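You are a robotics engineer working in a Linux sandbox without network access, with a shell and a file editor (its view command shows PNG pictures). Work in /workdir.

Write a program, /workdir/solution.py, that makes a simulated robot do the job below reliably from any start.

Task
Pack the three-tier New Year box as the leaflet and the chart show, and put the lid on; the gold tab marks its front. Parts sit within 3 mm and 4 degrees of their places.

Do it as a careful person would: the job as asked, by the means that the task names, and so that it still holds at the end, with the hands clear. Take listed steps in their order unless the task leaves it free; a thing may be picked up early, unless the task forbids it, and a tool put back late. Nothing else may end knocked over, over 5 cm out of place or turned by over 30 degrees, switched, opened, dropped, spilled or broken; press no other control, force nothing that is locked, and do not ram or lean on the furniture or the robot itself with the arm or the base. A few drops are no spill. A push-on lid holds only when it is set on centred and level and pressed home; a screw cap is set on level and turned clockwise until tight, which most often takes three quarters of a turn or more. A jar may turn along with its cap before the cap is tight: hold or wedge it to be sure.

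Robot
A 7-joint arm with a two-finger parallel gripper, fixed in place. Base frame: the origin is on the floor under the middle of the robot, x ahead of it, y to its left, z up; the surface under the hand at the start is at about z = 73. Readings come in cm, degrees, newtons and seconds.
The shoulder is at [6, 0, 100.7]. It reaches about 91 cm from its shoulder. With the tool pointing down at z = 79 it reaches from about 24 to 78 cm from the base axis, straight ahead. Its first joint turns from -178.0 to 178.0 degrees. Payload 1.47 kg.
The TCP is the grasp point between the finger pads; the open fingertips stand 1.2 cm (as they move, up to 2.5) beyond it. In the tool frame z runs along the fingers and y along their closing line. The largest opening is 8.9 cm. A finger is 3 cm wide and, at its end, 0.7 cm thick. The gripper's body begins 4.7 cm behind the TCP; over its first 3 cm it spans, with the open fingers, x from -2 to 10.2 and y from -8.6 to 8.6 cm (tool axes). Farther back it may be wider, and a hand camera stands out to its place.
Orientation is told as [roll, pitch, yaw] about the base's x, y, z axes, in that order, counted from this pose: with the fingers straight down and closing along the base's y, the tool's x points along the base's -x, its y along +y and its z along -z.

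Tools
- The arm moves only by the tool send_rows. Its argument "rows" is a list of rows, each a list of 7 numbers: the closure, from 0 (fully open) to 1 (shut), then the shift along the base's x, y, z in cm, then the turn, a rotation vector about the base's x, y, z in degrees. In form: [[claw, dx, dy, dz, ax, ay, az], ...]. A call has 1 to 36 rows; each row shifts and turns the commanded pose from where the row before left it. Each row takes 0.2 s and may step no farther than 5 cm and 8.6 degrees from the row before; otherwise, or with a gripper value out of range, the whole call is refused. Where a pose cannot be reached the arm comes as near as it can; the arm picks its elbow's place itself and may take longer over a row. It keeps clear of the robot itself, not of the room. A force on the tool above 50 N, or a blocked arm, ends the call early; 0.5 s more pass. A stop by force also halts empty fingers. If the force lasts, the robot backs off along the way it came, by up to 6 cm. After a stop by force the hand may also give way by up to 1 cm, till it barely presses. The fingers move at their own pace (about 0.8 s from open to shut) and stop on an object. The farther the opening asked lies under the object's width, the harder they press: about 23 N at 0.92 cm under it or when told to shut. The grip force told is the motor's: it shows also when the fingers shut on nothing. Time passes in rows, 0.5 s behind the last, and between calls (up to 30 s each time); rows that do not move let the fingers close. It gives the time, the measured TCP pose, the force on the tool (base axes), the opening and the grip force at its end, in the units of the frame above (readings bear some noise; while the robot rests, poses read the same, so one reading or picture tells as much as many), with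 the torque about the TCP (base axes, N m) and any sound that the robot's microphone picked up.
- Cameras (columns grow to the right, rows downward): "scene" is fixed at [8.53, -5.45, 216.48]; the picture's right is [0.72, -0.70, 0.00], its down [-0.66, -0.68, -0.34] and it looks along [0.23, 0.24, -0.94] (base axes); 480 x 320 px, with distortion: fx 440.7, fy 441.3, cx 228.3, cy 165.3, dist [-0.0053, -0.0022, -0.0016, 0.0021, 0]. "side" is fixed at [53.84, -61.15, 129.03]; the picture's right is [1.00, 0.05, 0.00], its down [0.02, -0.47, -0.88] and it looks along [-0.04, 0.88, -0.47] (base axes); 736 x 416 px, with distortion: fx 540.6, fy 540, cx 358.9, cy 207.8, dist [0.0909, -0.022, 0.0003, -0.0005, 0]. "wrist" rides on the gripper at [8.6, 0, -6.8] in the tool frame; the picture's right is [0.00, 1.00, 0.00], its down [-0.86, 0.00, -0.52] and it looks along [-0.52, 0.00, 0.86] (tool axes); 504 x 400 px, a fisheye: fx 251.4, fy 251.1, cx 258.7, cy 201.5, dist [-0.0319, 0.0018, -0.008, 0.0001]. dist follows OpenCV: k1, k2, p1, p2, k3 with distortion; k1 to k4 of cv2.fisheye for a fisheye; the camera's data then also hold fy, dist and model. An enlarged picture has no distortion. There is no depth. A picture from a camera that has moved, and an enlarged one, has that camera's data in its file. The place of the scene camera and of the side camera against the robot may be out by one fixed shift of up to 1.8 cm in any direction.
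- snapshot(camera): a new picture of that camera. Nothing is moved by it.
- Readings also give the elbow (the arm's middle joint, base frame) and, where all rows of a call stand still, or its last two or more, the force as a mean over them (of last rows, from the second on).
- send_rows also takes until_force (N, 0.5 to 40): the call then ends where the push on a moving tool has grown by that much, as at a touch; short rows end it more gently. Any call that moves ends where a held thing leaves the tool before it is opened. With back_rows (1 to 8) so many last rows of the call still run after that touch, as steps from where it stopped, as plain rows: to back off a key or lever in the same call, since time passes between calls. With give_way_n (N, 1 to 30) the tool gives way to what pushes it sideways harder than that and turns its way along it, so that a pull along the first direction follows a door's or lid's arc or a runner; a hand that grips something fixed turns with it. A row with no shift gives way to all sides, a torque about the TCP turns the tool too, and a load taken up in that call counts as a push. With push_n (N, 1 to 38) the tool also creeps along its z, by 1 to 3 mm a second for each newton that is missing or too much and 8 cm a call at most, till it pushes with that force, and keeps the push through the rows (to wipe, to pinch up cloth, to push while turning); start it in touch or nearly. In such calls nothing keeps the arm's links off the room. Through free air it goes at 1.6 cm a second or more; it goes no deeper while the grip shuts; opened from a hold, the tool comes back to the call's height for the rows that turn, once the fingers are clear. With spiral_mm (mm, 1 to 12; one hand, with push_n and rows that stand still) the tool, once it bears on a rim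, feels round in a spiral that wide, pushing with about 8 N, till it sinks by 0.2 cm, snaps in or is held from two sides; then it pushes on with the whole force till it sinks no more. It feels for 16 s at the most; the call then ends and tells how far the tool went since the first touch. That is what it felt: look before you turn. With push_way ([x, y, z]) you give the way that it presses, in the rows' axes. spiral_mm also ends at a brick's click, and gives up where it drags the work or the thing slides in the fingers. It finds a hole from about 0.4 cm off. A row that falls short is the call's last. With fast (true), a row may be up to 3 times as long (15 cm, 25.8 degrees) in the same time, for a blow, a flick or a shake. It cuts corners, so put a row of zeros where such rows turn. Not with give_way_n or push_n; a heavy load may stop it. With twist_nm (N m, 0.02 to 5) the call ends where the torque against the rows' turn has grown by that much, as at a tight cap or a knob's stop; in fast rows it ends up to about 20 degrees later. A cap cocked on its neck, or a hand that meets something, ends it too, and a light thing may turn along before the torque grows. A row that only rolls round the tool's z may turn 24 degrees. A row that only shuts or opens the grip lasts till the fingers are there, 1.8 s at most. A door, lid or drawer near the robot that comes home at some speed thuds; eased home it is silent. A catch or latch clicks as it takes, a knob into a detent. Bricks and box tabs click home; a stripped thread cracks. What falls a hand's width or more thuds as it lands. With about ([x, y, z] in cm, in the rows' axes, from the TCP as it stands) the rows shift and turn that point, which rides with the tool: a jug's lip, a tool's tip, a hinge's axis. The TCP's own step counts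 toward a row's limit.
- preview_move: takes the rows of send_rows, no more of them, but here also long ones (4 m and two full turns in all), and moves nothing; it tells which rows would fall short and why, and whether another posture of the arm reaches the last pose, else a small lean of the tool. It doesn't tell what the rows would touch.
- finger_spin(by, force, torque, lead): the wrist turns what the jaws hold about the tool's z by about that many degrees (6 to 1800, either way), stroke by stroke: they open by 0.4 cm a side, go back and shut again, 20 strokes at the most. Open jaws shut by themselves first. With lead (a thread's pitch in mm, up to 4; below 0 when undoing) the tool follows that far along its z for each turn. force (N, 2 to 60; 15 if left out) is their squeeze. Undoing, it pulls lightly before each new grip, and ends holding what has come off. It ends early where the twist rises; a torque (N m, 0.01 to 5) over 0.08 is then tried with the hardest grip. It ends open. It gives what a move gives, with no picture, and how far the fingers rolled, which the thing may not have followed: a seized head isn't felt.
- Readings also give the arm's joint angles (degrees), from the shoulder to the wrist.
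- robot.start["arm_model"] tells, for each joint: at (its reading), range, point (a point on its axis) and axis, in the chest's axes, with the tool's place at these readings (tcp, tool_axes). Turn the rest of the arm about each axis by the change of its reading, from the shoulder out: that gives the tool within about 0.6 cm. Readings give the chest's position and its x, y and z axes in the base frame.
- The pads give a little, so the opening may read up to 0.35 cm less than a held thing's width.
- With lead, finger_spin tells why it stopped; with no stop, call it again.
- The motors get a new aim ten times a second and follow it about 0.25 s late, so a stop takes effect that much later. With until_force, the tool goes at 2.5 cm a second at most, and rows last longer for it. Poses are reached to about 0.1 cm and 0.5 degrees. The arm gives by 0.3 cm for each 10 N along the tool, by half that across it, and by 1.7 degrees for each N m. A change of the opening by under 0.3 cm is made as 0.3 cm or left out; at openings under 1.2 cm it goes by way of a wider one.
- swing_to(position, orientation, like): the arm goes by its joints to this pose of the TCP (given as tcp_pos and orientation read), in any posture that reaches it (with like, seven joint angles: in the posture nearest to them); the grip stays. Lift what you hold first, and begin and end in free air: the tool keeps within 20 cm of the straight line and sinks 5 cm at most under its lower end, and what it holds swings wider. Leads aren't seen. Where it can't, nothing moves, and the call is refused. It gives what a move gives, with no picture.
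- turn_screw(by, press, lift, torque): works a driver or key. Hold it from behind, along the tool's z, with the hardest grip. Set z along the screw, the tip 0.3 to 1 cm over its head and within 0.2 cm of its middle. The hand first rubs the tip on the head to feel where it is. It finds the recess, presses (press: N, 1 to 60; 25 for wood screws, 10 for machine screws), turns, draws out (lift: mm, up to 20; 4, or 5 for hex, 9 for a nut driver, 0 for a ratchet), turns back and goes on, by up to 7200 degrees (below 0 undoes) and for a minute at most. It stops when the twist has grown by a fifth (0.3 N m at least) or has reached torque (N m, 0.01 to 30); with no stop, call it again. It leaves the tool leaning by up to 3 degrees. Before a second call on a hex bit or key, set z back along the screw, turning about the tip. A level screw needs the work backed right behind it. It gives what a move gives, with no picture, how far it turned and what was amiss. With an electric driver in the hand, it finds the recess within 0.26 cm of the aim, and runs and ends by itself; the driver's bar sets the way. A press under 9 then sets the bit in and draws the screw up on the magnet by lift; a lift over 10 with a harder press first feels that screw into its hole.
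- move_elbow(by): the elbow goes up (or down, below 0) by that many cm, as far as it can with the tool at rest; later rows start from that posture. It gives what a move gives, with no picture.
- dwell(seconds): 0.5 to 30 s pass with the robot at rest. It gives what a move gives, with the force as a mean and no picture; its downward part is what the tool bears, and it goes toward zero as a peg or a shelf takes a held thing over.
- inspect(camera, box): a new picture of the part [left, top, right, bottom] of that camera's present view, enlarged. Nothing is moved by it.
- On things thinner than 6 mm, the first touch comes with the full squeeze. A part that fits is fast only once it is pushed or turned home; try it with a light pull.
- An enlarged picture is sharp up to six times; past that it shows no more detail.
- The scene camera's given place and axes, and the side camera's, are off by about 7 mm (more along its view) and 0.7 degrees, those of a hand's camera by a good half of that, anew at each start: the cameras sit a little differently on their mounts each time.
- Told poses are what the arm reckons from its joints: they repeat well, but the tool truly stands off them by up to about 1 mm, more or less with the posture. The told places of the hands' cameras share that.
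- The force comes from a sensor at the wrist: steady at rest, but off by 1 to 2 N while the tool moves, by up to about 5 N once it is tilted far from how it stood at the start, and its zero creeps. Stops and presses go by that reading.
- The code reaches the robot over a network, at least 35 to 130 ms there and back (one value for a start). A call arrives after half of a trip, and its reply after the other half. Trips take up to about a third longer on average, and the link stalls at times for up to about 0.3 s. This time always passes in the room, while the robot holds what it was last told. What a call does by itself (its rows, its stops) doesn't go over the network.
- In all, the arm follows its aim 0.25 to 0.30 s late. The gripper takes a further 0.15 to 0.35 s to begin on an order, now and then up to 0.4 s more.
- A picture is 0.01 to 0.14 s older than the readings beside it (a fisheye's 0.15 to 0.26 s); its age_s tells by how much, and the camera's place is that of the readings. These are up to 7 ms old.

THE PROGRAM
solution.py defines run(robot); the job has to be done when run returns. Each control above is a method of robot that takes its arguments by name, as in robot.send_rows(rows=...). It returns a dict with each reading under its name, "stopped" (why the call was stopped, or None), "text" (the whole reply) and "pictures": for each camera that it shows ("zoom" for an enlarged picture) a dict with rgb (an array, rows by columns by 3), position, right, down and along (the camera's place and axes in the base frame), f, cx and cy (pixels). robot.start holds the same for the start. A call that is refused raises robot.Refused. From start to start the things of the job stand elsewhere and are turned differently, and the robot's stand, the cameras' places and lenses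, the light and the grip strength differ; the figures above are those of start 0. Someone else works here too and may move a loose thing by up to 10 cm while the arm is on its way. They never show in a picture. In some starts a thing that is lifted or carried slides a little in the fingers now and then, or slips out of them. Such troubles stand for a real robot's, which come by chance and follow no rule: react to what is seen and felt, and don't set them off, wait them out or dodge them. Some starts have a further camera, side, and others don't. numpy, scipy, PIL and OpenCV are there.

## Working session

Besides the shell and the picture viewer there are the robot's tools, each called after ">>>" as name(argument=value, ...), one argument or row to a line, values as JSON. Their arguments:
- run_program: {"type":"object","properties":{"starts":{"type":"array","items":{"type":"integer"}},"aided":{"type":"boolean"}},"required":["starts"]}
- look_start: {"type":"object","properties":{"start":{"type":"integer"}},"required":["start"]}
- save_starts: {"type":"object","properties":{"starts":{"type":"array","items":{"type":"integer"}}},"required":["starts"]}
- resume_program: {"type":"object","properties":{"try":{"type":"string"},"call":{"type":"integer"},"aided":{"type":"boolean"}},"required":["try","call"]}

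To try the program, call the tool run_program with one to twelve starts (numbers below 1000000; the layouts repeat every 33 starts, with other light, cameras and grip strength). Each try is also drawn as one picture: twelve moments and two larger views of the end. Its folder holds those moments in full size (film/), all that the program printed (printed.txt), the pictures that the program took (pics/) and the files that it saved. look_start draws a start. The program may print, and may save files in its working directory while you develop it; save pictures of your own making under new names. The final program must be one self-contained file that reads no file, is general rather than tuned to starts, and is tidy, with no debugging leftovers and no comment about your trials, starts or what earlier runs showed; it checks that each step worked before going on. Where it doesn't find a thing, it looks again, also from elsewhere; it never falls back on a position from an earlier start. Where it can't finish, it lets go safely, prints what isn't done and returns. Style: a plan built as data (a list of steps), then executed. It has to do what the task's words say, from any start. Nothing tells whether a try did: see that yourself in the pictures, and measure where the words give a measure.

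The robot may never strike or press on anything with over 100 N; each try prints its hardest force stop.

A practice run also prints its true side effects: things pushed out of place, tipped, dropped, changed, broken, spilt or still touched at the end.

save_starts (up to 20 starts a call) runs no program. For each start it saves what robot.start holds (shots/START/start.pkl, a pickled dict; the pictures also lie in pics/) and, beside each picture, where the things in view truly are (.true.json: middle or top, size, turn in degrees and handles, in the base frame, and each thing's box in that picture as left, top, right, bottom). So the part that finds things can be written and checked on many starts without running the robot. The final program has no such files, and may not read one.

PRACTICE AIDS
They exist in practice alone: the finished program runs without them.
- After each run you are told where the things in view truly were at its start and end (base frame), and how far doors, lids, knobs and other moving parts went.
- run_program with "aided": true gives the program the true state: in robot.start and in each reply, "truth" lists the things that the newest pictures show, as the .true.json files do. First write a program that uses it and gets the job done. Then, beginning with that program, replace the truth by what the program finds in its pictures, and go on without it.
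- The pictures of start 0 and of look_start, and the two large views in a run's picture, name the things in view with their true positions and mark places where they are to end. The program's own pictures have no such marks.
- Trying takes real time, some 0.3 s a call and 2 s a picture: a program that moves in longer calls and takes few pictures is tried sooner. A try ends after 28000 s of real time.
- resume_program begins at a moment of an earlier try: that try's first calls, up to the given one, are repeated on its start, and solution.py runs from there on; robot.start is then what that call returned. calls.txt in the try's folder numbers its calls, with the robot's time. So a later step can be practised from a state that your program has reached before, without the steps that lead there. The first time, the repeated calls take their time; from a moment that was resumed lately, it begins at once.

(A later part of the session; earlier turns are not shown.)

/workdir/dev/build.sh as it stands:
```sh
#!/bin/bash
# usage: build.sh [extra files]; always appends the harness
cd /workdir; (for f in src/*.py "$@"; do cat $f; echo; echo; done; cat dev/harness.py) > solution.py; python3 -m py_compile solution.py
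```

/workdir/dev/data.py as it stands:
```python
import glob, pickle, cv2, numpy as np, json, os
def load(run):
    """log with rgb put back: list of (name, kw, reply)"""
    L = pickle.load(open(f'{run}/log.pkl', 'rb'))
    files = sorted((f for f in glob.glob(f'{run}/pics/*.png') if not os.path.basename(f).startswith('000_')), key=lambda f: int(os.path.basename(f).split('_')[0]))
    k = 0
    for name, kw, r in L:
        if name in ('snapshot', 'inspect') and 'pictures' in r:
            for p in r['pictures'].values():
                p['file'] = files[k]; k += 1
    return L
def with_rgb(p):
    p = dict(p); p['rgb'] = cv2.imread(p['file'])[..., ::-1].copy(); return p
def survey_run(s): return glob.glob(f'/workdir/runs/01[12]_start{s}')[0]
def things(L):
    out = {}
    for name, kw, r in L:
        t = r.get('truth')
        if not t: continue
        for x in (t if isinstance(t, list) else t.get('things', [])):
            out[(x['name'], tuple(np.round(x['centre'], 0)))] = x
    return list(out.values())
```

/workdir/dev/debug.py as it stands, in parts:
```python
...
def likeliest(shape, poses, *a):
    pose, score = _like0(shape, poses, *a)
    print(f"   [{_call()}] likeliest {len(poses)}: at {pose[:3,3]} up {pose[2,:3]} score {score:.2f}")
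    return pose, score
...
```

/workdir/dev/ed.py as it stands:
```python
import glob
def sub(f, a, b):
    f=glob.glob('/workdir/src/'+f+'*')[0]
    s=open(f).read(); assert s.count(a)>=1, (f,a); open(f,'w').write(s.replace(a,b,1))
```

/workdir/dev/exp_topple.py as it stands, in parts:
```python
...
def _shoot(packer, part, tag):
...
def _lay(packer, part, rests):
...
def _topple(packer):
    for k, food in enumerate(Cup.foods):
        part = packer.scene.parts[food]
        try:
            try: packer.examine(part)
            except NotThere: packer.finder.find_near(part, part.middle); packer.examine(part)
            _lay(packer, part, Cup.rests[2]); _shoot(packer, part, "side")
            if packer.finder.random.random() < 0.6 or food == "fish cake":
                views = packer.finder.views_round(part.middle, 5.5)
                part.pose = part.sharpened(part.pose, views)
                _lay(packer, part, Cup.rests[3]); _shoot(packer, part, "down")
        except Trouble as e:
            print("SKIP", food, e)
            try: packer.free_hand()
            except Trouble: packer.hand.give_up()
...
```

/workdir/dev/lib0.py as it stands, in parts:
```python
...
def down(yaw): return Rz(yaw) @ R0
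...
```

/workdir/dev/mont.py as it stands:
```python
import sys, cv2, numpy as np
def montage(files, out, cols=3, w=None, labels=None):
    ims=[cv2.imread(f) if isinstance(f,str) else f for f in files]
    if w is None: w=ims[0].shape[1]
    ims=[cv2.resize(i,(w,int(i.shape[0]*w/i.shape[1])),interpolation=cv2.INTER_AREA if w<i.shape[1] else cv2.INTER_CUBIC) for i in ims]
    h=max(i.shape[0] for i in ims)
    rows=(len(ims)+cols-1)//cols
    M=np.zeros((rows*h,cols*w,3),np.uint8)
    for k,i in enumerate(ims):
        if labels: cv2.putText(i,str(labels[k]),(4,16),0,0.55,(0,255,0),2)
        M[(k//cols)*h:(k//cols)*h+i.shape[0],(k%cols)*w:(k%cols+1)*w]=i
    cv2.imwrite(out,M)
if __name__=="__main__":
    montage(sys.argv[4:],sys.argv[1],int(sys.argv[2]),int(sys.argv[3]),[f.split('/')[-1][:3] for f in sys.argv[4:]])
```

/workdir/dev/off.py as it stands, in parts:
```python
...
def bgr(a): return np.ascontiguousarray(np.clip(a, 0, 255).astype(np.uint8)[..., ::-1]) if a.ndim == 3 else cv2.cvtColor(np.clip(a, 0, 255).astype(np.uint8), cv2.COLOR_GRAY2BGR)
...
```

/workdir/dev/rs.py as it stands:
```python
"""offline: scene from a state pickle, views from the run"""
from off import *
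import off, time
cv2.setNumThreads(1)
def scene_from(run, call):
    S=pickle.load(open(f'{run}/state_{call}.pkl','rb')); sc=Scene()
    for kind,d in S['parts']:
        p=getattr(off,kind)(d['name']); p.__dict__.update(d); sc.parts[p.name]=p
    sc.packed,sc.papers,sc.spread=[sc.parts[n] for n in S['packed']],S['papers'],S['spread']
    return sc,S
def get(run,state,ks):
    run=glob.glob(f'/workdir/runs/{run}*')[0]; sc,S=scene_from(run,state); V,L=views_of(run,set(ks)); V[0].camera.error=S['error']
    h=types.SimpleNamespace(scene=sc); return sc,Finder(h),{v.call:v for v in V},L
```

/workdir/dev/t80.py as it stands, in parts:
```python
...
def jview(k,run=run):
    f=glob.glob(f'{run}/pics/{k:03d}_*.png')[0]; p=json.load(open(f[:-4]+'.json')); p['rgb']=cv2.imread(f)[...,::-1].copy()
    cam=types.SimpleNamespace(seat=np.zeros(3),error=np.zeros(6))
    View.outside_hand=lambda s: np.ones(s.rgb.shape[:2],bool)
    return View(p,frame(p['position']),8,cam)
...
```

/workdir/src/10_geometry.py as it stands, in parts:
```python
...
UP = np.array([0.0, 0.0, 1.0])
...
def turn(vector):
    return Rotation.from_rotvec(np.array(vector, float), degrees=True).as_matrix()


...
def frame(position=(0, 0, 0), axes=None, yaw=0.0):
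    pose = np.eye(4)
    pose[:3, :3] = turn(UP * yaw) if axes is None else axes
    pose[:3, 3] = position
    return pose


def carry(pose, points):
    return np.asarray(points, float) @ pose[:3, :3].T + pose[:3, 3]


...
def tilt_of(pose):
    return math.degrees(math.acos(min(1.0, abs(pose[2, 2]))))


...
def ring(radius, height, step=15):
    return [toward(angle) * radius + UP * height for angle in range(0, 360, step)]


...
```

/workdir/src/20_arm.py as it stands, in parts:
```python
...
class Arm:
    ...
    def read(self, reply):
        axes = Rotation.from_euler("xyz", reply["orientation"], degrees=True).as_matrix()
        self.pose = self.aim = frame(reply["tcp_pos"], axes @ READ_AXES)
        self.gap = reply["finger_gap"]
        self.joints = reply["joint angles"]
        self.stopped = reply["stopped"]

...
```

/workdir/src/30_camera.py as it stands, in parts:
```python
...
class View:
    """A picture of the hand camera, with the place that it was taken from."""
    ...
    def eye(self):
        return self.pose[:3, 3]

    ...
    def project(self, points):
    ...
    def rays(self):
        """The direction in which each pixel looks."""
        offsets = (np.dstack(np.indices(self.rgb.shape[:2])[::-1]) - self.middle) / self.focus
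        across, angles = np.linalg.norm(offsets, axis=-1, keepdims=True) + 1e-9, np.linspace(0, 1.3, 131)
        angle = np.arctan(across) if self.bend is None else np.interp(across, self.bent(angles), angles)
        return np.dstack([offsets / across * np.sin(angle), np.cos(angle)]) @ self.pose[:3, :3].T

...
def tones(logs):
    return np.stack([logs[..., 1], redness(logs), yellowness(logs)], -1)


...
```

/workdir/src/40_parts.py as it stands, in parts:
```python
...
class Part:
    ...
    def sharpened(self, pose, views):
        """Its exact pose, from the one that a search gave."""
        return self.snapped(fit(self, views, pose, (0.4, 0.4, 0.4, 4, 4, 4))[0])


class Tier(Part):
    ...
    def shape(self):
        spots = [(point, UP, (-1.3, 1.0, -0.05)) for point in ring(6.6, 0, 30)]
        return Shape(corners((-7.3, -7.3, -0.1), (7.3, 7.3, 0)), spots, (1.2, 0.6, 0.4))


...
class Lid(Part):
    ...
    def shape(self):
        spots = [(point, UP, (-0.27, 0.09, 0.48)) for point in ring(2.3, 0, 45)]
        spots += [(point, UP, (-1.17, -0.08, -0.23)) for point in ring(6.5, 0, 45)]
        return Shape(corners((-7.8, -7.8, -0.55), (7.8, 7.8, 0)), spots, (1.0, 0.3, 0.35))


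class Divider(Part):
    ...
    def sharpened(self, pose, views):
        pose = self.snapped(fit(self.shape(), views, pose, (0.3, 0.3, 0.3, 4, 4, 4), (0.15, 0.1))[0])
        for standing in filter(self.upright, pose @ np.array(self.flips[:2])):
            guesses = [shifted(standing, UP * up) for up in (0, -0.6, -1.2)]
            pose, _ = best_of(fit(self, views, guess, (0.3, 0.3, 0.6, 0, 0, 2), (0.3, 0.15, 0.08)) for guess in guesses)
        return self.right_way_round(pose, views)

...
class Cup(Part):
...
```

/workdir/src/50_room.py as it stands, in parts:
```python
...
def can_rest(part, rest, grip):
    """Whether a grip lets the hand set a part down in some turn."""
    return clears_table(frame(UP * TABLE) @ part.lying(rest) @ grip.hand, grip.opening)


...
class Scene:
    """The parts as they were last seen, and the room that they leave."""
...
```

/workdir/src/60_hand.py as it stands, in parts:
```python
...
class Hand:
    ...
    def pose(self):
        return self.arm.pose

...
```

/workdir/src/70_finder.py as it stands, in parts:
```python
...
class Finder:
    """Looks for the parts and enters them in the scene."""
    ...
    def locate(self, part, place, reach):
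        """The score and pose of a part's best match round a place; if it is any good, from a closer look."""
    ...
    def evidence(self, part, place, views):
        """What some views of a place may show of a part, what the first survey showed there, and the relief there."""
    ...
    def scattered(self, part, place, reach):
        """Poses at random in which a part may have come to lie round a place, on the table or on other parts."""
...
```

>>> run_program(
  starts=[148,150,152,154],
  aided=true,
)

```text
start 148: the program ran to its end; ended at 258 s after 145 calls; force stops 0; side effects: none; picture: runs/044_start148/film.png
truly, at the start (base frame, cm): footed bottom tier middle [47.6, 41.0, 76.5], turned 44.0 degrees; lacquer tier middle [22.4, 44.5, 75.9], turned -47.0 degrees; lacquer tier middle [35.6, 57.4, 75.9], turned -52.0 degrees; lacquer lid middle [18.3, 75.7, 74.6], turned 44.0 degrees; long divider middle [12.3, 66.6, 75.6], turned -44.0 degrees; long divider middle [10.2, 64.5, 75.6], turned -44.0 degrees; long divider middle [8.1, 62.3, 75.6], turned -44.0 degrees; long divider middle [6.1, 60.1, 75.6], turned -44.0 degrees; long divider middle [4.0, 58.0, 75.6], turned -44.0 degrees; short divider middle [1.8, 55.9, 75.6], turned -44.0 degrees; taro cup middle [51.4, 2.9, 74.8], turned 133.0 degrees; carrot cup middle [40.5, 26.6, 74.8], turned 51.0 degrees; lotus root cup middle [31.5, 29.5, 74.8], turned 129.0 degrees; kelp roll cup middle [56.4, 14.3, 75.8], turned 11.0 degrees; black bean cup middle [63.6, 27.6, 75.8], turned 170.0 degrees; chestnut cup middle [58.6, -2.4, 74.8], turned -73.0 degrees
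truly, at the end (base frame, cm): footed bottom tier middle [47.6, 41.0, 76.5], turned 44.0 degrees; lacquer tier middle [22.4, 44.5, 75.9], turned -47.0 degrees; lacquer tier middle [35.6, 57.4, 75.9], turned -52.0 degrees; lacquer lid middle [18.3, 75.7, 74.6], turned 44.0 degrees; long divider middle [12.3, 66.6, 75.6], turned -44.0 degrees; long divider middle [10.2, 64.5, 75.6], turned -44.0 degrees; long divider middle [8.1, 62.3, 75.6], turned -44.0 degrees; long divider middle [6.1, 60.1, 75.6], turned -44.0 degrees; long divider middle [4.0, 58.0, 75.6], turned -44.0 degrees; short divider middle [1.8, 55.9, 75.6], turned -44.0 degrees; taro cup middle [51.4, 2.9, 74.8], turned 133.0 degrees; carrot cup middle [40.5, 26.6, 74.8], turned 51.0 degrees; lotus root cup middle [31.5, 29.5, 74.8], turned 129.0 degrees; kelp roll cup middle [56.4, 14.3, 75.8], turned 11.0 degrees; black bean cup middle [63.6, 27.6, 75.8], turned 170.0 degrees; chestnut cup middle [58.6, -2.4, 74.8], turned -73.0 degrees

start 150: the program ran to its end; ended at 309 s after 174 calls; force stops 0; side effects: none; picture: runs/044_start150/film.png
truly, at the start (base frame, cm): footed bottom tier middle [40.7, 35.1, 76.5], turned -45.0 degrees; lacquer tier middle [17.2, 40.6, 75.9], turned -52.0 degrees; lacquer tier middle [31.3, 55.4, 75.9], turned 135.0 degrees; lacquer lid middle [18.6, 67.4, 74.6], turned -45.0 degrees; long divider middle [7.6, 61.8, 75.6], turned -37.0 degrees; long divider middle [5.8, 59.4, 75.6], turned -37.0 degrees; long divider middle [4.0, 57.0, 75.6], turned -37.0 degrees; long divider middle [2.1, 54.6, 75.6], turned -37.0 degrees; long divider middle [0.3, 52.3, 75.6], turned -37.0 degrees; short divider middle [-1.7, 50.0, 75.6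], turned -37.0 degrees; taro cup middle [43.5, 18.8, 75.8], turned 64.0 degrees; carrot cup middle [38.8, 10.8, 74.8], turned -34.0 degrees; lotus root cup middle [52.2, 12.5, 75.8], turned 85.0 degrees; kelp roll cup middle [75.7, 22.5, 74.8], turned -19.0 degrees; black bean cup middle [53.0, 45.0, 74.8], turned -116.0 degrees; chestnut cup middle [32.5, 20.5, 74.8], turned -31.0 degrees
truly, at the end (base frame, cm): footed bottom tier middle [40.7, 35.1, 76.5], turned -45.0 degrees; lacquer tier middle [17.2, 40.6, 75.9], turned -52.0 degrees; lacquer tier middle [31.3, 55.4, 75.9], turned 135.0 degrees; lacquer lid middle [18.6, 67.4, 74.6], turned -45.0 degrees; long divider middle [7.6, 61.8, 75.6], turned -37.0 degrees; long divider middle [5.8, 59.4, 75.6], turned -37.0 degrees; long divider middle [4.0, 57.0, 75.6], turned -37.0 degrees; long divider middle [2.1, 54.6, 75.6], turned -37.0 degrees; long divider middle [0.3, 52.3, 75.6], turned -37.0 degrees; short divider middle [-1.7, 50.0, 75.6], turned -37.0 degrees; taro cup middle [43.5, 18.8, 75.8], turned 64.0 degrees; carrot cup middle [38.8, 10.8, 74.8], turned -34.0 degrees; lotus root cup middle [55.0, 18.4, 75.8], turned 86.0 degrees; kelp roll cup middle [75.7, 22.5, 74.8], turned -19.0 degrees; black bean cup middle [53.0, 45.0, 74.8], turned -116.0 degrees; chestnut cup middle [32.5, 20.5, 74.8], turned -31.0 degrees

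start 152: the program ran to its end; ended at 268 s after 146 calls; force stops 0; side effects: none; picture: runs/044_start152/film.png
truly, at the start (base frame, cm): footed bottom tier middle [49.8, -10.9, 76.5], turned -88.0 degrees; lacquer tier middle [35.7, 9.6, 75.9], turned -81.0 degrees; lacquer tier middle [57.1, 9.7, 75.9], turned -80.0 degrees; lacquer lid middle [60.7, 36.3, 74.6], turned -177.0 degrees; long divider middle [47.9, 28.1, 75.6], turned -90.0 degrees; long divider middle [44.9, 28.1, 75.6], turned -90.0 degrees; long divider middle [41.9, 28.1, 75.6], turned -90.0 degrees; long divider middle [38.9, 28.1, 75.6], turned -90.0 degrees; long divider middle [35.9, 28.1, 75.6], turned -90.0 degrees; short divider middle [32.9, 28.3, 75.6], turned -90.0 degrees; taro cup middle [42.1, -24.8, 75.8], turned 160.0 degrees; carrot cup middle [66.7, -60.7, 74.8], turned -1.0 degrees; lotus root cup middle [30.9, -11.8, 74.8], turned -56.0 degrees; kelp roll cup middle [29.8, -37.4, 74.8], turned 108.0 degrees; black bean cup middle [51.6, -49.5, 75.8], turned 69.0 degrees; chestnut cup middle [54.6, -41.0, 75.8], turned 169.0 degrees
truly, at the end (base frame, cm): footed bottom tier middle [49.8, -10.9, 76.5], turned -88.0 degrees; lacquer tier middle [35.7, 9.6, 75.9], turned -81.0 degrees; lacquer tier middle [57.1, 9.7, 75.9], turned -80.0 degrees; lacquer lid middle [60.7, 36.3, 74.6], turned -177.0 degrees; long divider middle [47.9, 28.1, 75.6], turned -90.0 degrees; long divider middle [44.9, 28.1, 75.6], turned -90.0 degrees; long divider middle [41.9, 28.1, 75.6], turned -90.0 degrees; long divider middle [38.9, 28.1, 75.6], turned -90.0 degrees; long divider middle [35.9, 28.1, 75.6], turned -90.0 degrees; short divider middle [32.9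, 28.3, 75.6], turned -90.0 degrees; taro cup middle [42.1, -24.8, 75.8], turned 160.0 degrees; carrot cup middle [66.7, -60.7, 74.8], turned -1.0 degrees; lotus root cup middle [30.9, -11.8, 74.8], turned -56.0 degrees; kelp roll cup middle [29.8, -37.4, 74.8], turned 108.0 degrees; black bean cup middle [51.6, -49.5, 75.8], turned 69.0 degrees; chestnut cup middle [54.6, -41.0, 75.8], turned 169.0 degrees

start 154: the program ran to its end; ended at 297 s after 153 calls; force stops 0; side effects: none; picture: runs/044_start154/film.png
truly, at the start (base frame, cm): footed bottom tier middle [39.2, 33.6, 76.5], turned -46.0 degrees; lacquer tier middle [18.6, 41.2, 75.9], turned -45.0 degrees; lacquer tier middle [33.4, 55.8, 75.9], turned -44.0 degrees; lacquer lid middle [17.6, 69.1, 74.6], turned -34.0 degrees; long divider middle [11.4, 57.8, 75.6], turned -48.0 degrees; long divider middle [9.1, 55.8, 75.6], turned -48.0 degrees; long divider middle [6.9, 53.8, 75.6], turned -48.0 degrees; long divider middle [4.7, 51.8, 75.6], turned -48.0 degrees; long divider middle [2.4, 49.8, 75.6], turned -48.0 degrees; short divider middle [0.1, 47.9, 75.6], turned -48.0 degrees; taro cup middle [72.5, 26.6, 74.8], turned 21.0 degrees; carrot cup middle [59.4, 40.0, 74.8], turned -123.0 degrees; lotus root cup middle [70.4, -8.7, 74.8], turned 50.0 degrees; kelp roll cup middle [78.6, 15.1, 75.5], turned -100.0 degrees; black bean cup middle [27.9, 24.1, 74.8], turned 29.0 degrees; chestnut cup middle [78.3, -1.2, 74.8], turned -118.0 degrees
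truly, at the end (base frame, cm): footed bottom tier middle [39.2, 33.6, 76.5], turned -46.0 degrees; lacquer tier middle [18.6, 41.2, 75.9], turned -45.0 degrees; lacquer tier middle [33.4, 55.8, 75.9], turned -44.0 degrees; lacquer lid middle [17.6, 69.1, 74.6], turned -34.0 degrees; long divider middle [11.4, 57.8, 75.6], turned -48.0 degrees; long divider middle [9.1, 55.8, 75.6], turned -48.0 degrees; long divider middle [6.9, 53.8, 75.6], turned -48.0 degrees; long divider middle [4.7, 51.8, 75.6], turned -48.0 degrees; long divider middle [2.4, 49.8, 75.6], turned -48.0 degrees; short divider middle [0.1, 47.9, 75.6], turned -48.0 degrees; taro cup middle [72.5, 26.6, 74.8], turned 21.0 degrees; carrot cup middle [59.4, 40.0, 74.8], turned -123.0 degrees; lotus root cup middle [70.4, -8.7, 74.8], turned 50.0 degrees; kelp roll cup middle [67.3, 12.9, 75.8], turned -154.0 degrees; black bean cup middle [27.9, 24.1, 74.8], turned 29.0 degrees; chestnut cup middle [78.3, -1.2, 74.8], turned -118.0 degrees
```

```bash
cd /workdir; grep -h SKIP runs/044_start*/printed.txt | sort | uniq -c | sort -rn | head; ls runs/044_start148; grep -v '^\s*$' runs/044_start148/printed.txt | tail -12 | cut -c1-200
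```

```text
      4 SKIP taro no way
      4 SKIP lotus root no way
      4 SKIP green bean no way
      4 SKIP fish cake no way
      4 SKIP chestnut no way
      4 SKIP carrot no way
      4 SKIP black bean no way
      3 SKIP salmon roe no way
      3 SKIP kelp roll no way
      3 SKIP egg roll no way
calls.txt
film
film.png
log.pkl
pics
printed.txt
solution.py
SKIP taro no way
SKIP carrot no way
SKIP lotus root no way
SKIP kelp roll no way
SKIP black bean no way
SKIP chestnut no way
SKIP green bean no way
SKIP salmon roe no way
SKIP fish cake no way
SKIP egg roll no way
done: topple
real time 212 s, cpu 38 s, 146 calls
```

```bash
cd /workdir/dev; cat > t82.py <<'P'
from rs import *
cup=Cup('fish cake')
for r in (60,70,75,80,90,100,180):
    print(r,[round(tilt_of(g.hand)) for g in cup.rough_grips if g.opening==7 and can_rest(cup,(0,r,0),g) and can_rest(cup,(0,0,0),g)],[round(tilt_of(g.hand)) for g in cup.rough_grips if g.opening==7 and can_rest(cup,(0,r,0),g) and can_rest(cup,(0,180,0),g)])
P
python3 t82.py
```

```text
60 [50, 40, 30] []
70 [50, 40] []
75 [50, 40] []
80 [50] []
90 [] []
100 [] [30]
180 [] [0, 10, 20, 30, 50, 40, 30, 20, 10]
```

```bash
cd /workdir/dev; python3 - <<'P'
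s=open('exp_topple.py').read()
s=s.replace('_lay(packer, part, Cup.rests[2]); _shoot(packer, part, "side")','''_lay(packer, part, [(0, 76, 0), (0, -76, 0)])
            ax = part.pose[:3, 2]; part.pose = frame(part.middle, turn(np.cross(UP, ax) / np.linalg.norm(np.cross(UP, ax)) * (90 - tilt_of(part.pose)))) @ frame(-part.middle) @ part.pose
            _shoot(packer, part, "side")''')
s=s.replace('''                part.pose = part.sharpened(part.pose, views)
                _lay(packer, part, Cup.rests[3])''','''                part.pose = part.sharpened(part.pose, views)
                _lay(packer, part, [(0, 162, 0), (0, -162, 0), (0, 180, 0)])''')
open('exp_topple.py','w').write(s)
P
./build.sh dev/exp_topple.py; sed -n '/^def tilt_of/,/^$/p;/^def levelled/,/^$/p' ../src/10_geometry.py
```

```text
def tilt_of(pose):
    return math.degrees(math.acos(min(1.0, abs(pose[2, 2]))))

def levelled(pose, within):
    """The pose with its steepest axis set plumb, if that leans by less than so much."""
    axis = max(np.r_[pose[:3, :3].T, -pose[:3, :3].T], key=lambda axis: axis[2])
    lean = math.degrees(math.acos(min(1.0, axis[2])))
    return frame(pose[:3, 3], turn(lean_toward(bearing(axis), lean)) @ pose[:3, :3]) if lean < within else pose
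```

>>> run_program(
  starts=[148,152],
  aided=true,
)

```text
start 148: the program ran to its end; ended at 913 s after 455 calls; force stops 0; side effects: none; picture: runs/045_start148/film.png
truly, at the start (base frame, cm): footed bottom tier middle [47.6, 41.0, 76.5], turned 44.0 degrees; lacquer tier middle [22.4, 44.5, 75.9], turned -47.0 degrees; lacquer tier middle [35.6, 57.4, 75.9], turned -52.0 degrees; lacquer lid middle [18.3, 75.7, 74.6], turned 44.0 degrees; long divider middle [12.3, 66.6, 75.6], turned -44.0 degrees; long divider middle [10.2, 64.5, 75.6], turned -44.0 degrees; long divider middle [8.1, 62.3, 75.6], turned -44.0 degrees; long divider middle [6.1, 60.1, 75.6], turned -44.0 degrees; long divider middle [4.0, 58.0, 75.6], turned -44.0 degrees; short divider middle [1.8, 55.9, 75.6], turned -44.0 degrees; taro cup middle [51.4, 2.9, 74.8], turned 133.0 degrees; carrot cup middle [40.5, 26.6, 74.8], turned 51.0 degrees; lotus root cup middle [31.5, 29.5, 74.8], turned 129.0 degrees; kelp roll cup middle [56.4, 14.3, 75.8], turned 11.0 degrees; black bean cup middle [63.6, 27.6, 75.8], turned 170.0 degrees; chestnut cup middle [58.6, -2.4, 74.8], turned -73.0 degrees
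truly, at the end (base frame, cm): footed bottom tier middle [47.6, 41.0, 76.5], turned 44.0 degrees; lacquer tier middle [22.4, 44.5, 75.9], turned -47.0 degrees; lacquer tier middle [35.6, 57.4, 75.9], turned -52.0 degrees; lacquer lid middle [18.3, 75.7, 74.6], turned 44.0 degrees; long divider middle [12.3, 66.6, 75.6], turned -44.0 degrees; long divider middle [10.2, 64.5, 75.6], turned -44.0 degrees; long divider middle [8.1, 62.3, 75.6], turned -44.0 degrees; long divider middle [6.1, 60.1, 75.6], turned -44.0 degrees; long divider middle [4.0, 58.0, 75.6], turned -44.0 degrees; short divider middle [1.8, 55.9, 75.6], turned -44.0 degrees; taro cup middle [63.9, 20.5, 76.3], turned 179.0 degrees; carrot cup middle [50.3, 20.1, 75.8], turned 11.0 degrees; lotus root cup middle [56.7, 25.2, 76.3], turned 90.0 degrees; kelp roll cup middle [46.5, 8.3, 75.3], turned 138.0 degrees; black bean cup middle [34.8, 22.8, 75.3], turned 83.0 degrees; chestnut cup middle [56.7, 4.1, 74.9], turned 145.0 degrees

start 152: the program ran to its end; ended at 955 s after 469 calls; force stops 0; side effects: none; picture: runs/045_start152/film.png
truly, at the start (base frame, cm): footed bottom tier middle [49.8, -10.9, 76.5], turned -88.0 degrees; lacquer tier middle [35.7, 9.6, 75.9], turned -81.0 degrees; lacquer tier middle [57.1, 9.7, 75.9], turned -80.0 degrees; lacquer lid middle [60.7, 36.3, 74.6], turned -177.0 degrees; long divider middle [47.9, 28.1, 75.6], turned -90.0 degrees; long divider middle [44.9, 28.1, 75.6], turned -90.0 degrees; long divider middle [41.9, 28.1, 75.6], turned -90.0 degrees; long divider middle [38.9, 28.1, 75.6], turned -90.0 degrees; long divider middle [35.9, 28.1, 75.6], turned -90.0 degrees; short divider middle [32.9, 28.3, 75.6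], turned -90.0 degrees; taro cup middle [42.1, -24.8, 75.8], turned 160.0 degrees; carrot cup middle [66.7, -60.7, 74.8], turned -1.0 degrees; lotus root cup middle [30.9, -11.8, 74.8], turned -56.0 degrees; kelp roll cup middle [29.8, -37.4, 74.8], turned 108.0 degrees; black bean cup middle [51.6, -49.5, 75.8], turned 69.0 degrees; chestnut cup middle [54.6, -41.0, 75.8], turned 169.0 degrees
truly, at the end (base frame, cm):
```

```bash
cd /workdir; grep -H SKIP runs/045_start*/printed.txt | cut -c1-120; ls runs/045_start*/case_* | wc -l; cd dev; cat > cupb.py <<'P'
"""benchmark of the search on toppled cups"""
from rs import *
import off
def mkview(d,cam):
    v=View.__new__(View); v.__dict__.update(d,rgb=d['rgb'].astype(np.float32),camera=cam); return v
def case(f):
    c=pickle.load(open(f,'rb')); sc=off.Scene()
    for kind,d in c['parts']:
        p=getattr(off,kind)(d['name']); p.__dict__.update(d); sc.parts[p.name]=p
    sc.packed,sc.papers,sc.spread=[sc.parts[n] for n in c['packed']],c['papers'],c['spread']
    cam=types.SimpleNamespace(seat=c['seat'],error=c['error'])
    c['wide'],c['close']=([mkview(d,cam) for d in c[k]] for k in ('wide','close'))
    F=off.Finder(types.SimpleNamespace(scene=sc)); F.wood_tones=lambda place:c['wood']
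    c['true']=next((t for t in c['truth'] or [] if c['name'] in t['name']),None)
    return c,sc,F,sc.parts[c['name']]
def draw(v,pose,w=None):
    im=bgr(v.rgb)
    if pose is not None:
      for r,z,c in ((2.3,0,(0,255,0)),(1.85,-2.65,(0,0,255))):
        cv2.polylines(im,[v.project(carry(pose,ring(r,z,10))).round().astype(np.int32)],True,c,2)
    return im
def files(): return sorted(glob.glob('/workdir/runs/04[5-9]_start*/case_*.pkl'))
if __name__=='__main__':
    ims,labs=[],[]
    for k,f in enumerate(files()):
        c,sc,F,part=case(f); ims.append(draw(c['close'][1],None)); t=c['true']; labs.append(f"{k} {c['name'][:5]} {t and t['tilt']}")
        if k==0: print(t)
    montage(ims,'/workdir/view/m.png',8,190,labs)
P
python3 cupb.py
```

```text
runs/045_start148/printed.txt:SKIP taro the taro is not where it was
runs/045_start148/printed.txt:SKIP salmon roe no way
runs/045_start148/printed.txt:SKIP fish cake the fish cake is not where it was
runs/045_start148/printed.txt:SKIP egg roll the fingers did not get hold of the egg roll
runs/045_start152/printed.txt:SKIP carrot the carrot is not where it was
runs/045_start152/printed.txt:SKIP lotus root no way
runs/045_start152/printed.txt:SKIP kelp roll the kelp roll slipped out of the fingers
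runs/045_start152/printed.txt:SKIP black bean no way
runs/045_start152/printed.txt:SKIP chestnut the chestnut is not where it was
24
{'name': 'black bean cup', 'centre': [35.0, 22.5, 75.3], 'size': [4.6, 4.6, 3.7], 'yaw': 60.0, 'tilt': 90, 'foot_top_z': [72.5, 78.1]}
```

View /workdir/view/m.png

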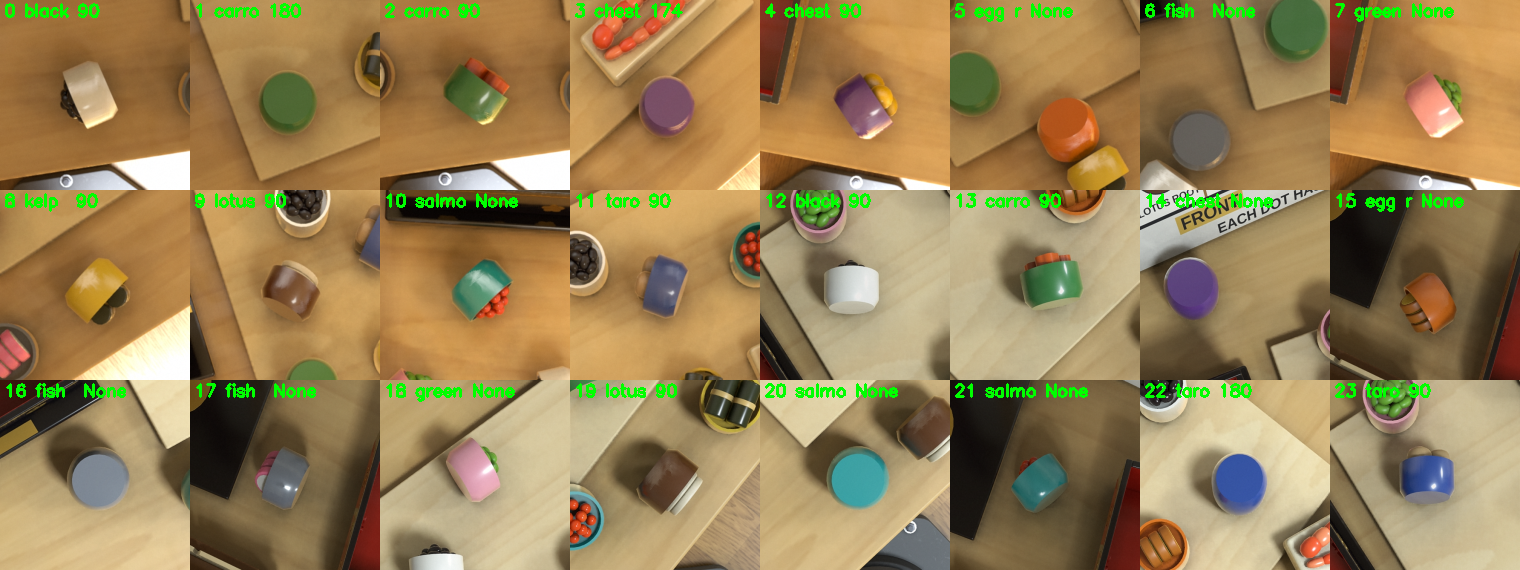

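```bash
cd /workdir/dev; cat > cupb_run.py <<'P'
from cupb import *
import t80
def j147(ks_wide,ks_close,axis):
    V=[t80.jview(k) for k in ks_close]; W=[t80.jview(k) for k in ks_wide]
    A=np.zeros((3,3)); b=np.zeros(3)
    for v in V:
        d=v.rays()[v.rgb.shape[0]//2,v.rgb.shape[1]//2]; M=np.eye(3)-np.outer(d,d); A+=M; b+=M@v.eye
    place=np.linalg.solve(A,b); sc=off.Scene(); part=off.Cup('fish cake'); sc.parts[part.name]=part
    F=off.Finder(types.SimpleNamespace(scene=sc)); wood=np.median(tones(np.log(t80.jview(686).rgb[300:600]+10)).reshape(-1,3),0); F.wood_tones=lambda p:wood
    e=frame(place); e[:3,2]=axis
    return dict(name='fish cake',wide=W,close=V,place=place,wide_place=place,expected=e),sc,F,part
EXTRA=[((765,767,769),(771,773,775),(-.86,.5,0)),((854,856,858),(860,862,864),(-.86,.5,0)),((1028,1030,1032),(1034,1036,1038),(-.86,.5,0)),((986,988,990),(992,994,996),(0,0,-1))]
def load_case(k):
    fs=files()
    if k>=len(fs): return j147(*EXTRA[k-len(fs)])
    c,sc,F,part=case(fs[k])
    if '045_start148' in fs[k] and ('eggroll' in fs[k] or 'fishcake' in fs[k]): c['expected'][:3,2]=(0,0,-1)
    return c,sc,F,part
def one(k):
    c,sc,F,part=load_case(k); part.stood=None; part.pose=None; sets=iter([c['wide'],c['close']])
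    F.views_round=lambda *a: next(sets); t=time.time(); got=[]
    l0=off.likeliest
    def l1(*a,**kw): got.append(l0(*a,**kw)); return got[-1]
    off.likeliest=l1
    score,pose=F.locate(part,c['wide_place'],5); off.likeliest=l0
    err=math.degrees(math.acos(np.clip(pose[:3,2]@c['expected'][:3,2],-1,1)))
    return dict(k=k,name=c['name'],score=score,scores=[g[1] for g in got],pose=pose,err=err,up=c['expected'][2,2],im=draw(c['close'][1],pose),t=time.time()-t)
if __name__=='__main__':
    N=len(files())+len(EXTRA)
    if sys.argv[1]=='show':
        R=sorted(sum((pickle.load(open(f'/tmp/cupb_{sys.argv[2]}_{h}.pkl','rb')) for h in (0,1)),[]),key=lambda r:r['k'])
        print(' | '.join(f"{r['k']} {r['name'][:4]} {r['score']:.2f} {r['err']:.0f}{'!' if r['err']>25 or r['score']<.24 else ''}" for r in R)); print('bad',sum(r['err']>25 or r['score']<.24 for r in R),'time',np.mean([r['t'] for r in R]))
        montage([r['im'] for r in R],'/workdir/view/m.png',8,190,[f"{r['k']} {r['score']:.2f} {r['err']:.0f}" for r in R])
    else:
        if len(sys.argv)>3: exec(sys.argv[3],off.__dict__)
        h=int(sys.argv[1]); pickle.dump([one(k) for k in range(h,N,2)],open(f'/tmp/cupb_{sys.argv[2]}_{h}.pkl','wb'))
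P
cat > cupb.sh <<'P'
export OMP_NUM_THREADS=1 OPENBLAS_NUM_THREADS=1; cd /workdir/dev
(python3 cupb_run.py 0 $1 "$2" & python3 cupb_run.py 1 $1 "$2"; wait); python3 cupb_run.py show $1
P
time bash cupb.sh base
```

```text
0 blac 0.66 0 | 1 carr 0.35 0 | 2 carr 0.34 12 | 3 ches 0.43 0 | 4 ches 0.35 0 | 5 egg  0.38 30! | 6 fish 0.57 0 | 7 gree 0.50 0 | 8 kelp 0.47 0 | 9 lotu 0.26 90! | 10 salm 0.33 0 | 11 taro 0.39 0 | 12 blac 0.68 1 | 13 carr 0.56 1 | 14 ches 0.74 90! | 15 egg  0.37 90! | 16 fish 0.64 0 | 17 fish 0.49 1 | 18 gree 0.63 0 | 19 lotu 0.48 0 | 20 salm 0.59 0 | 21 salm 0.50 2 | 22 taro 0.46 0 | 23 taro 0.62 0 | 24 fish 0.31 99! | 25 fish 0.29 95! | 26 fish 0.33 103! | 27 fish 0.50 0
bad 7 time 22.774145679814474
real	5m23.249s
user	10m24.677s
sys	0m4.710s
```

View /workdir/view/m.png

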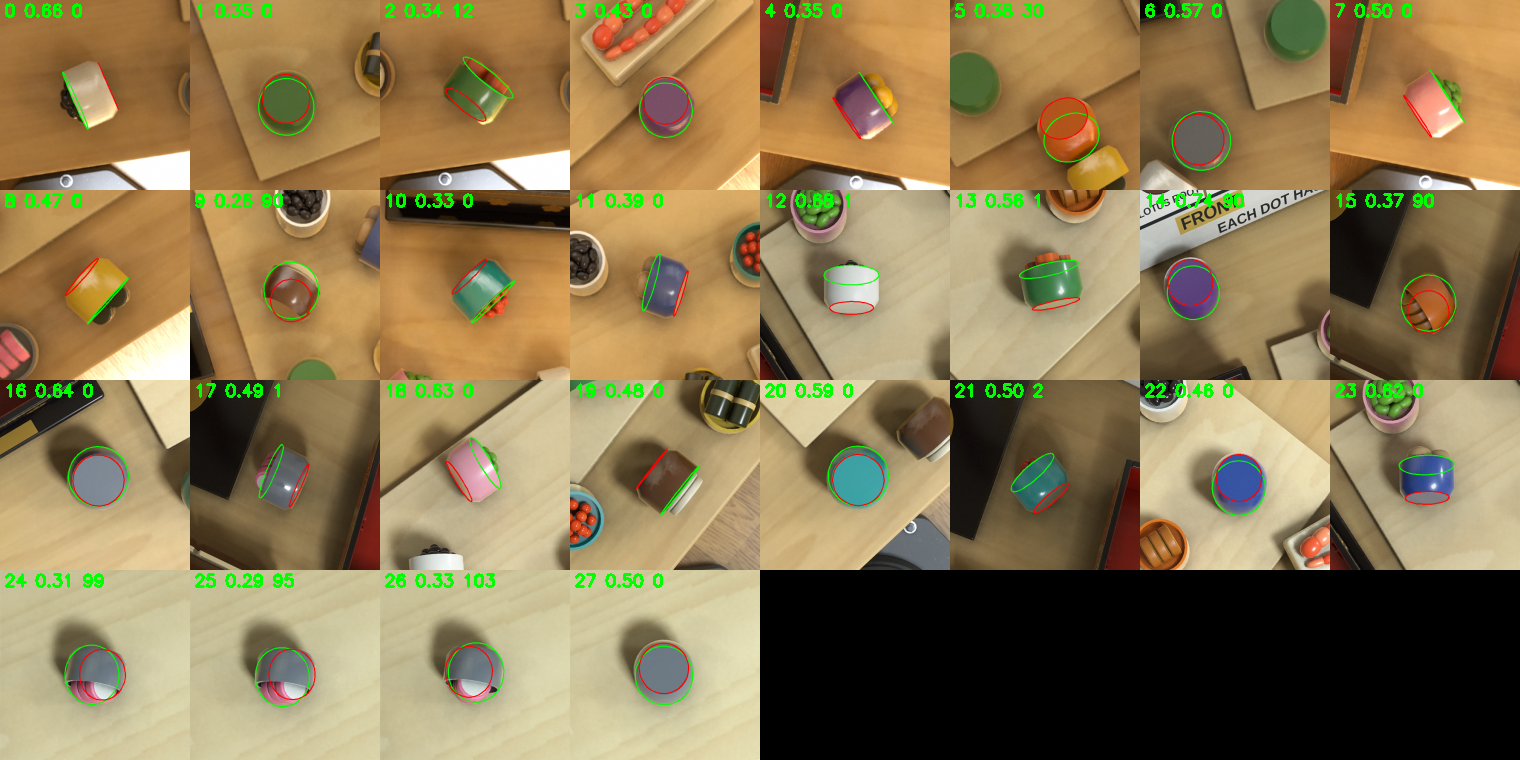

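```bash
cd /workdir/dev; python3 - <<'P'
s=open('cupb_run.py').read()
s=s.replace("""    return c,sc,F,part
def one""","""    if '045_start148' in fs[k] and 'eggroll' in fs[k]: c['expected'][:3,2]=-np.array([0,0,1.]); c['loose']=True
    if '045_start152' in fs[k] and 'chestnut' in fs[k]: c['expected'][:3,2]=(0,0,-1)
    return c,sc,F,part
def one""").replace("    return dict(k=k,","    if c.get('loose'): err=max(0,err-20)\n    return dict(k=k,")
open('cupb_run.py','w').write(s)
P
cat > t83.py <<'P'
"""best pose per class, saved for scoring experiments"""
from cupb_run import *
def per_class(k):
    c,sc,F,part=load_case(k); part.pose=None; place=c['place']; out={}
    ev=F.evidence(part,place,c['close']); poses=F.scattered(part,place,1.85)
    j0=off.jiggled
    for name,lo,hi in (('up',0.85,1.01),('side',-0.25,0.25),('down',-1.01,-0.85)):
        def j1(p,shift,angle,random):
            q=j0(p,shift,angle,random); bad=(q[:,2,2]<lo)|(q[:,2,2]>hi); q[bad]=p[bad]; return q
        off.jiggled=j1
        sel=poses[(poses[:,2,2]>lo)&(poses[:,2,2]<hi)][:2500]
        pose,score=off.likeliest(part.shape(),sel,*ev,F.random); off.jiggled=j0
        out[name]=(pose,score,math.degrees(math.acos(np.clip(pose[:3,2]@c['expected'][:3,2],-1,1))))
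    print(k,c['name'],round(c['expected'][2,2]),' '.join(f"{n} {s:.2f} ({e:.0f})" for n,(p,s,e) in out.items()),flush=True)
    return out
if __name__=='__main__':
    h=int(sys.argv[1]); pickle.dump({k:per_class(k) for k in range(h,28,2)},open(f'/tmp/cls_{h}.pkl','wb'))
P
export OMP_NUM_THREADS=1 OPENBLAS_NUM_THREADS=1; (python3 t83.py 0 & python3 t83.py 1; wait) | sort -n
```

```text
0 black bean 0 up 0.15 (59) side 0.66 (0) down 0.30 (101)
1 carrot -1 up 0.12 (149) side 0.29 (76) down 0.36 (6)
2 carrot 0 up 0.13 (70) side 0.32 (2) down 0.21 (93)
3 chestnut -1 up 0.13 (149) side 0.24 (76) down 0.43 (4)
4 chestnut 0 up 0.13 (67) side 0.33 (0) down 0.22 (77)
5 egg roll -1 up 0.28 (156) side 0.18 (76) down 0.36 (29)
6 fish cake -1 up 0.14 (163) side 0.25 (76) down 0.57 (3)
7 green bean 0 up 0.13 (63) side 0.49 (1) down 0.23 (91)
8 kelp roll 0 up 0.20 (68) side 0.47 (1) down 0.30 (96)
9 lotus root 0 up 0.26 (78) side 0.27 (2) down 0.17 (71)
10 salmon roe 0 up 0.12 (67) side 0.33 (3) down 0.20 (91)
11 taro 0 up 0.15 (65) side 0.38 (3) down 0.18 (69)
12 black bean 0 up 0.15 (67) side 0.68 (0) down 0.23 (106)
13 carrot 0 up 0.15 (74) side 0.55 (3) down 0.26 (86)
14 chestnut -1 up 0.18 (148) side 0.37 (76) down 0.74 (3)
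15 egg roll 0 up 0.36 (83) side 0.46 (1) down 0.34 (102)
16 fish cake -1 up 0.14 (148) side 0.33 (76) down 0.64 (0)
17 fish cake 0 up 0.18 (70) side 0.49 (9) down 0.33 (91)
18 green bean 0 up 0.14 (60) side 0.62 (0) down 0.30 (81)
19 lotus root 0 up 0.19 (65) side 0.47 (1) down 0.31 (73)
20 salmon roe -1 up 0.12 (156) side 0.31 (76) down 0.59 (2)
21 salmon roe 0 up 0.11 (68) side 0.50 (4) down 0.27 (88)
22 taro -1 up 0.15 (148) side 0.38 (76) down 0.48 (7)
23 taro 0 up 0.15 (118) side 0.62 (1) down 0.28 (75)
24 fish cake 0 up 0.17 (66) side 0.30 (6) down 0.31 (98)
25 fish cake 0 up 0.16 (66) side 0.32 (6) down 0.29 (98)
26 fish cake 0 up 0.11 (59) side 0.32 (6) down 0.33 (96)
27 fish cake -1 up 0.13 (154) side 0.29 (76) down 0.50 (3)
```

```bash
cd /workdir/dev; cat > e100.py <<'P'
from ed import sub
sub('37_search','''        order = np.argsort(-scores)[:keep]
        poses, scores = poses[order], scores[order]
''','''        kept = fittest(poses, scores, keep)
        poses, scores = poses[kept], scores[kept]
''')
sub('37_search','''def likeliest(''','''def fittest(poses, scores, count):
    """Which poses have the best scores, of all and among those that are upright, on their side or upside down."""
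    order = np.argsort(-scores)
    attitudes = poses[order, 2, 2].round()
    return np.unique(np.concatenate([order[:count]] + [order[attitudes == attitude][:count // 3] for attitude in (1, 0, -1)]))


def likeliest(''')
sub('40_parts','''ring(1.2, -2.6, 90)]''','''ring(0.6, -2.6, 90) + ring(1.45, -2.6, 36)]''')
sub('40_parts','''for point in ring(1.0, 0.5, 60)]''','''for point in ring(0.5, 0.7, 120) + ring(1.2, 0.45, 45)]''')
P
python3 e100.py; time bash cupb.sh a
```

```text
0 blac 0.65 0 | 1 carr 0.37 0 | 2 carr 0.30 11 | 3 ches 0.44 0 | 4 ches 0.28 0 | 5 egg  0.37 10 | 6 fish 0.57 0 | 7 gree 0.48 1 | 8 kelp 0.47 0 | 9 lotu 0.27 12 | 10 salm 0.31 1 | 11 taro 0.34 0 | 12 blac 0.67 1 | 13 carr 0.48 1 | 14 ches 0.76 0 | 15 egg  0.43 1 | 16 fish 0.68 0 | 17 fish 0.47 1 | 18 gree 0.56 0 | 19 lotu 0.46 0 | 20 salm 0.63 0 | 21 salm 0.41 2 | 22 taro 0.51 0 | 23 taro 0.53 0 | 24 fish 0.30 94! | 25 fish 0.30 96! | 26 fish 0.34 97! | 27 fish 0.51 0
bad 3 time 35.54920096908297
real	8m26.821s
user	16m12.438s
sys	0m3.889s
```

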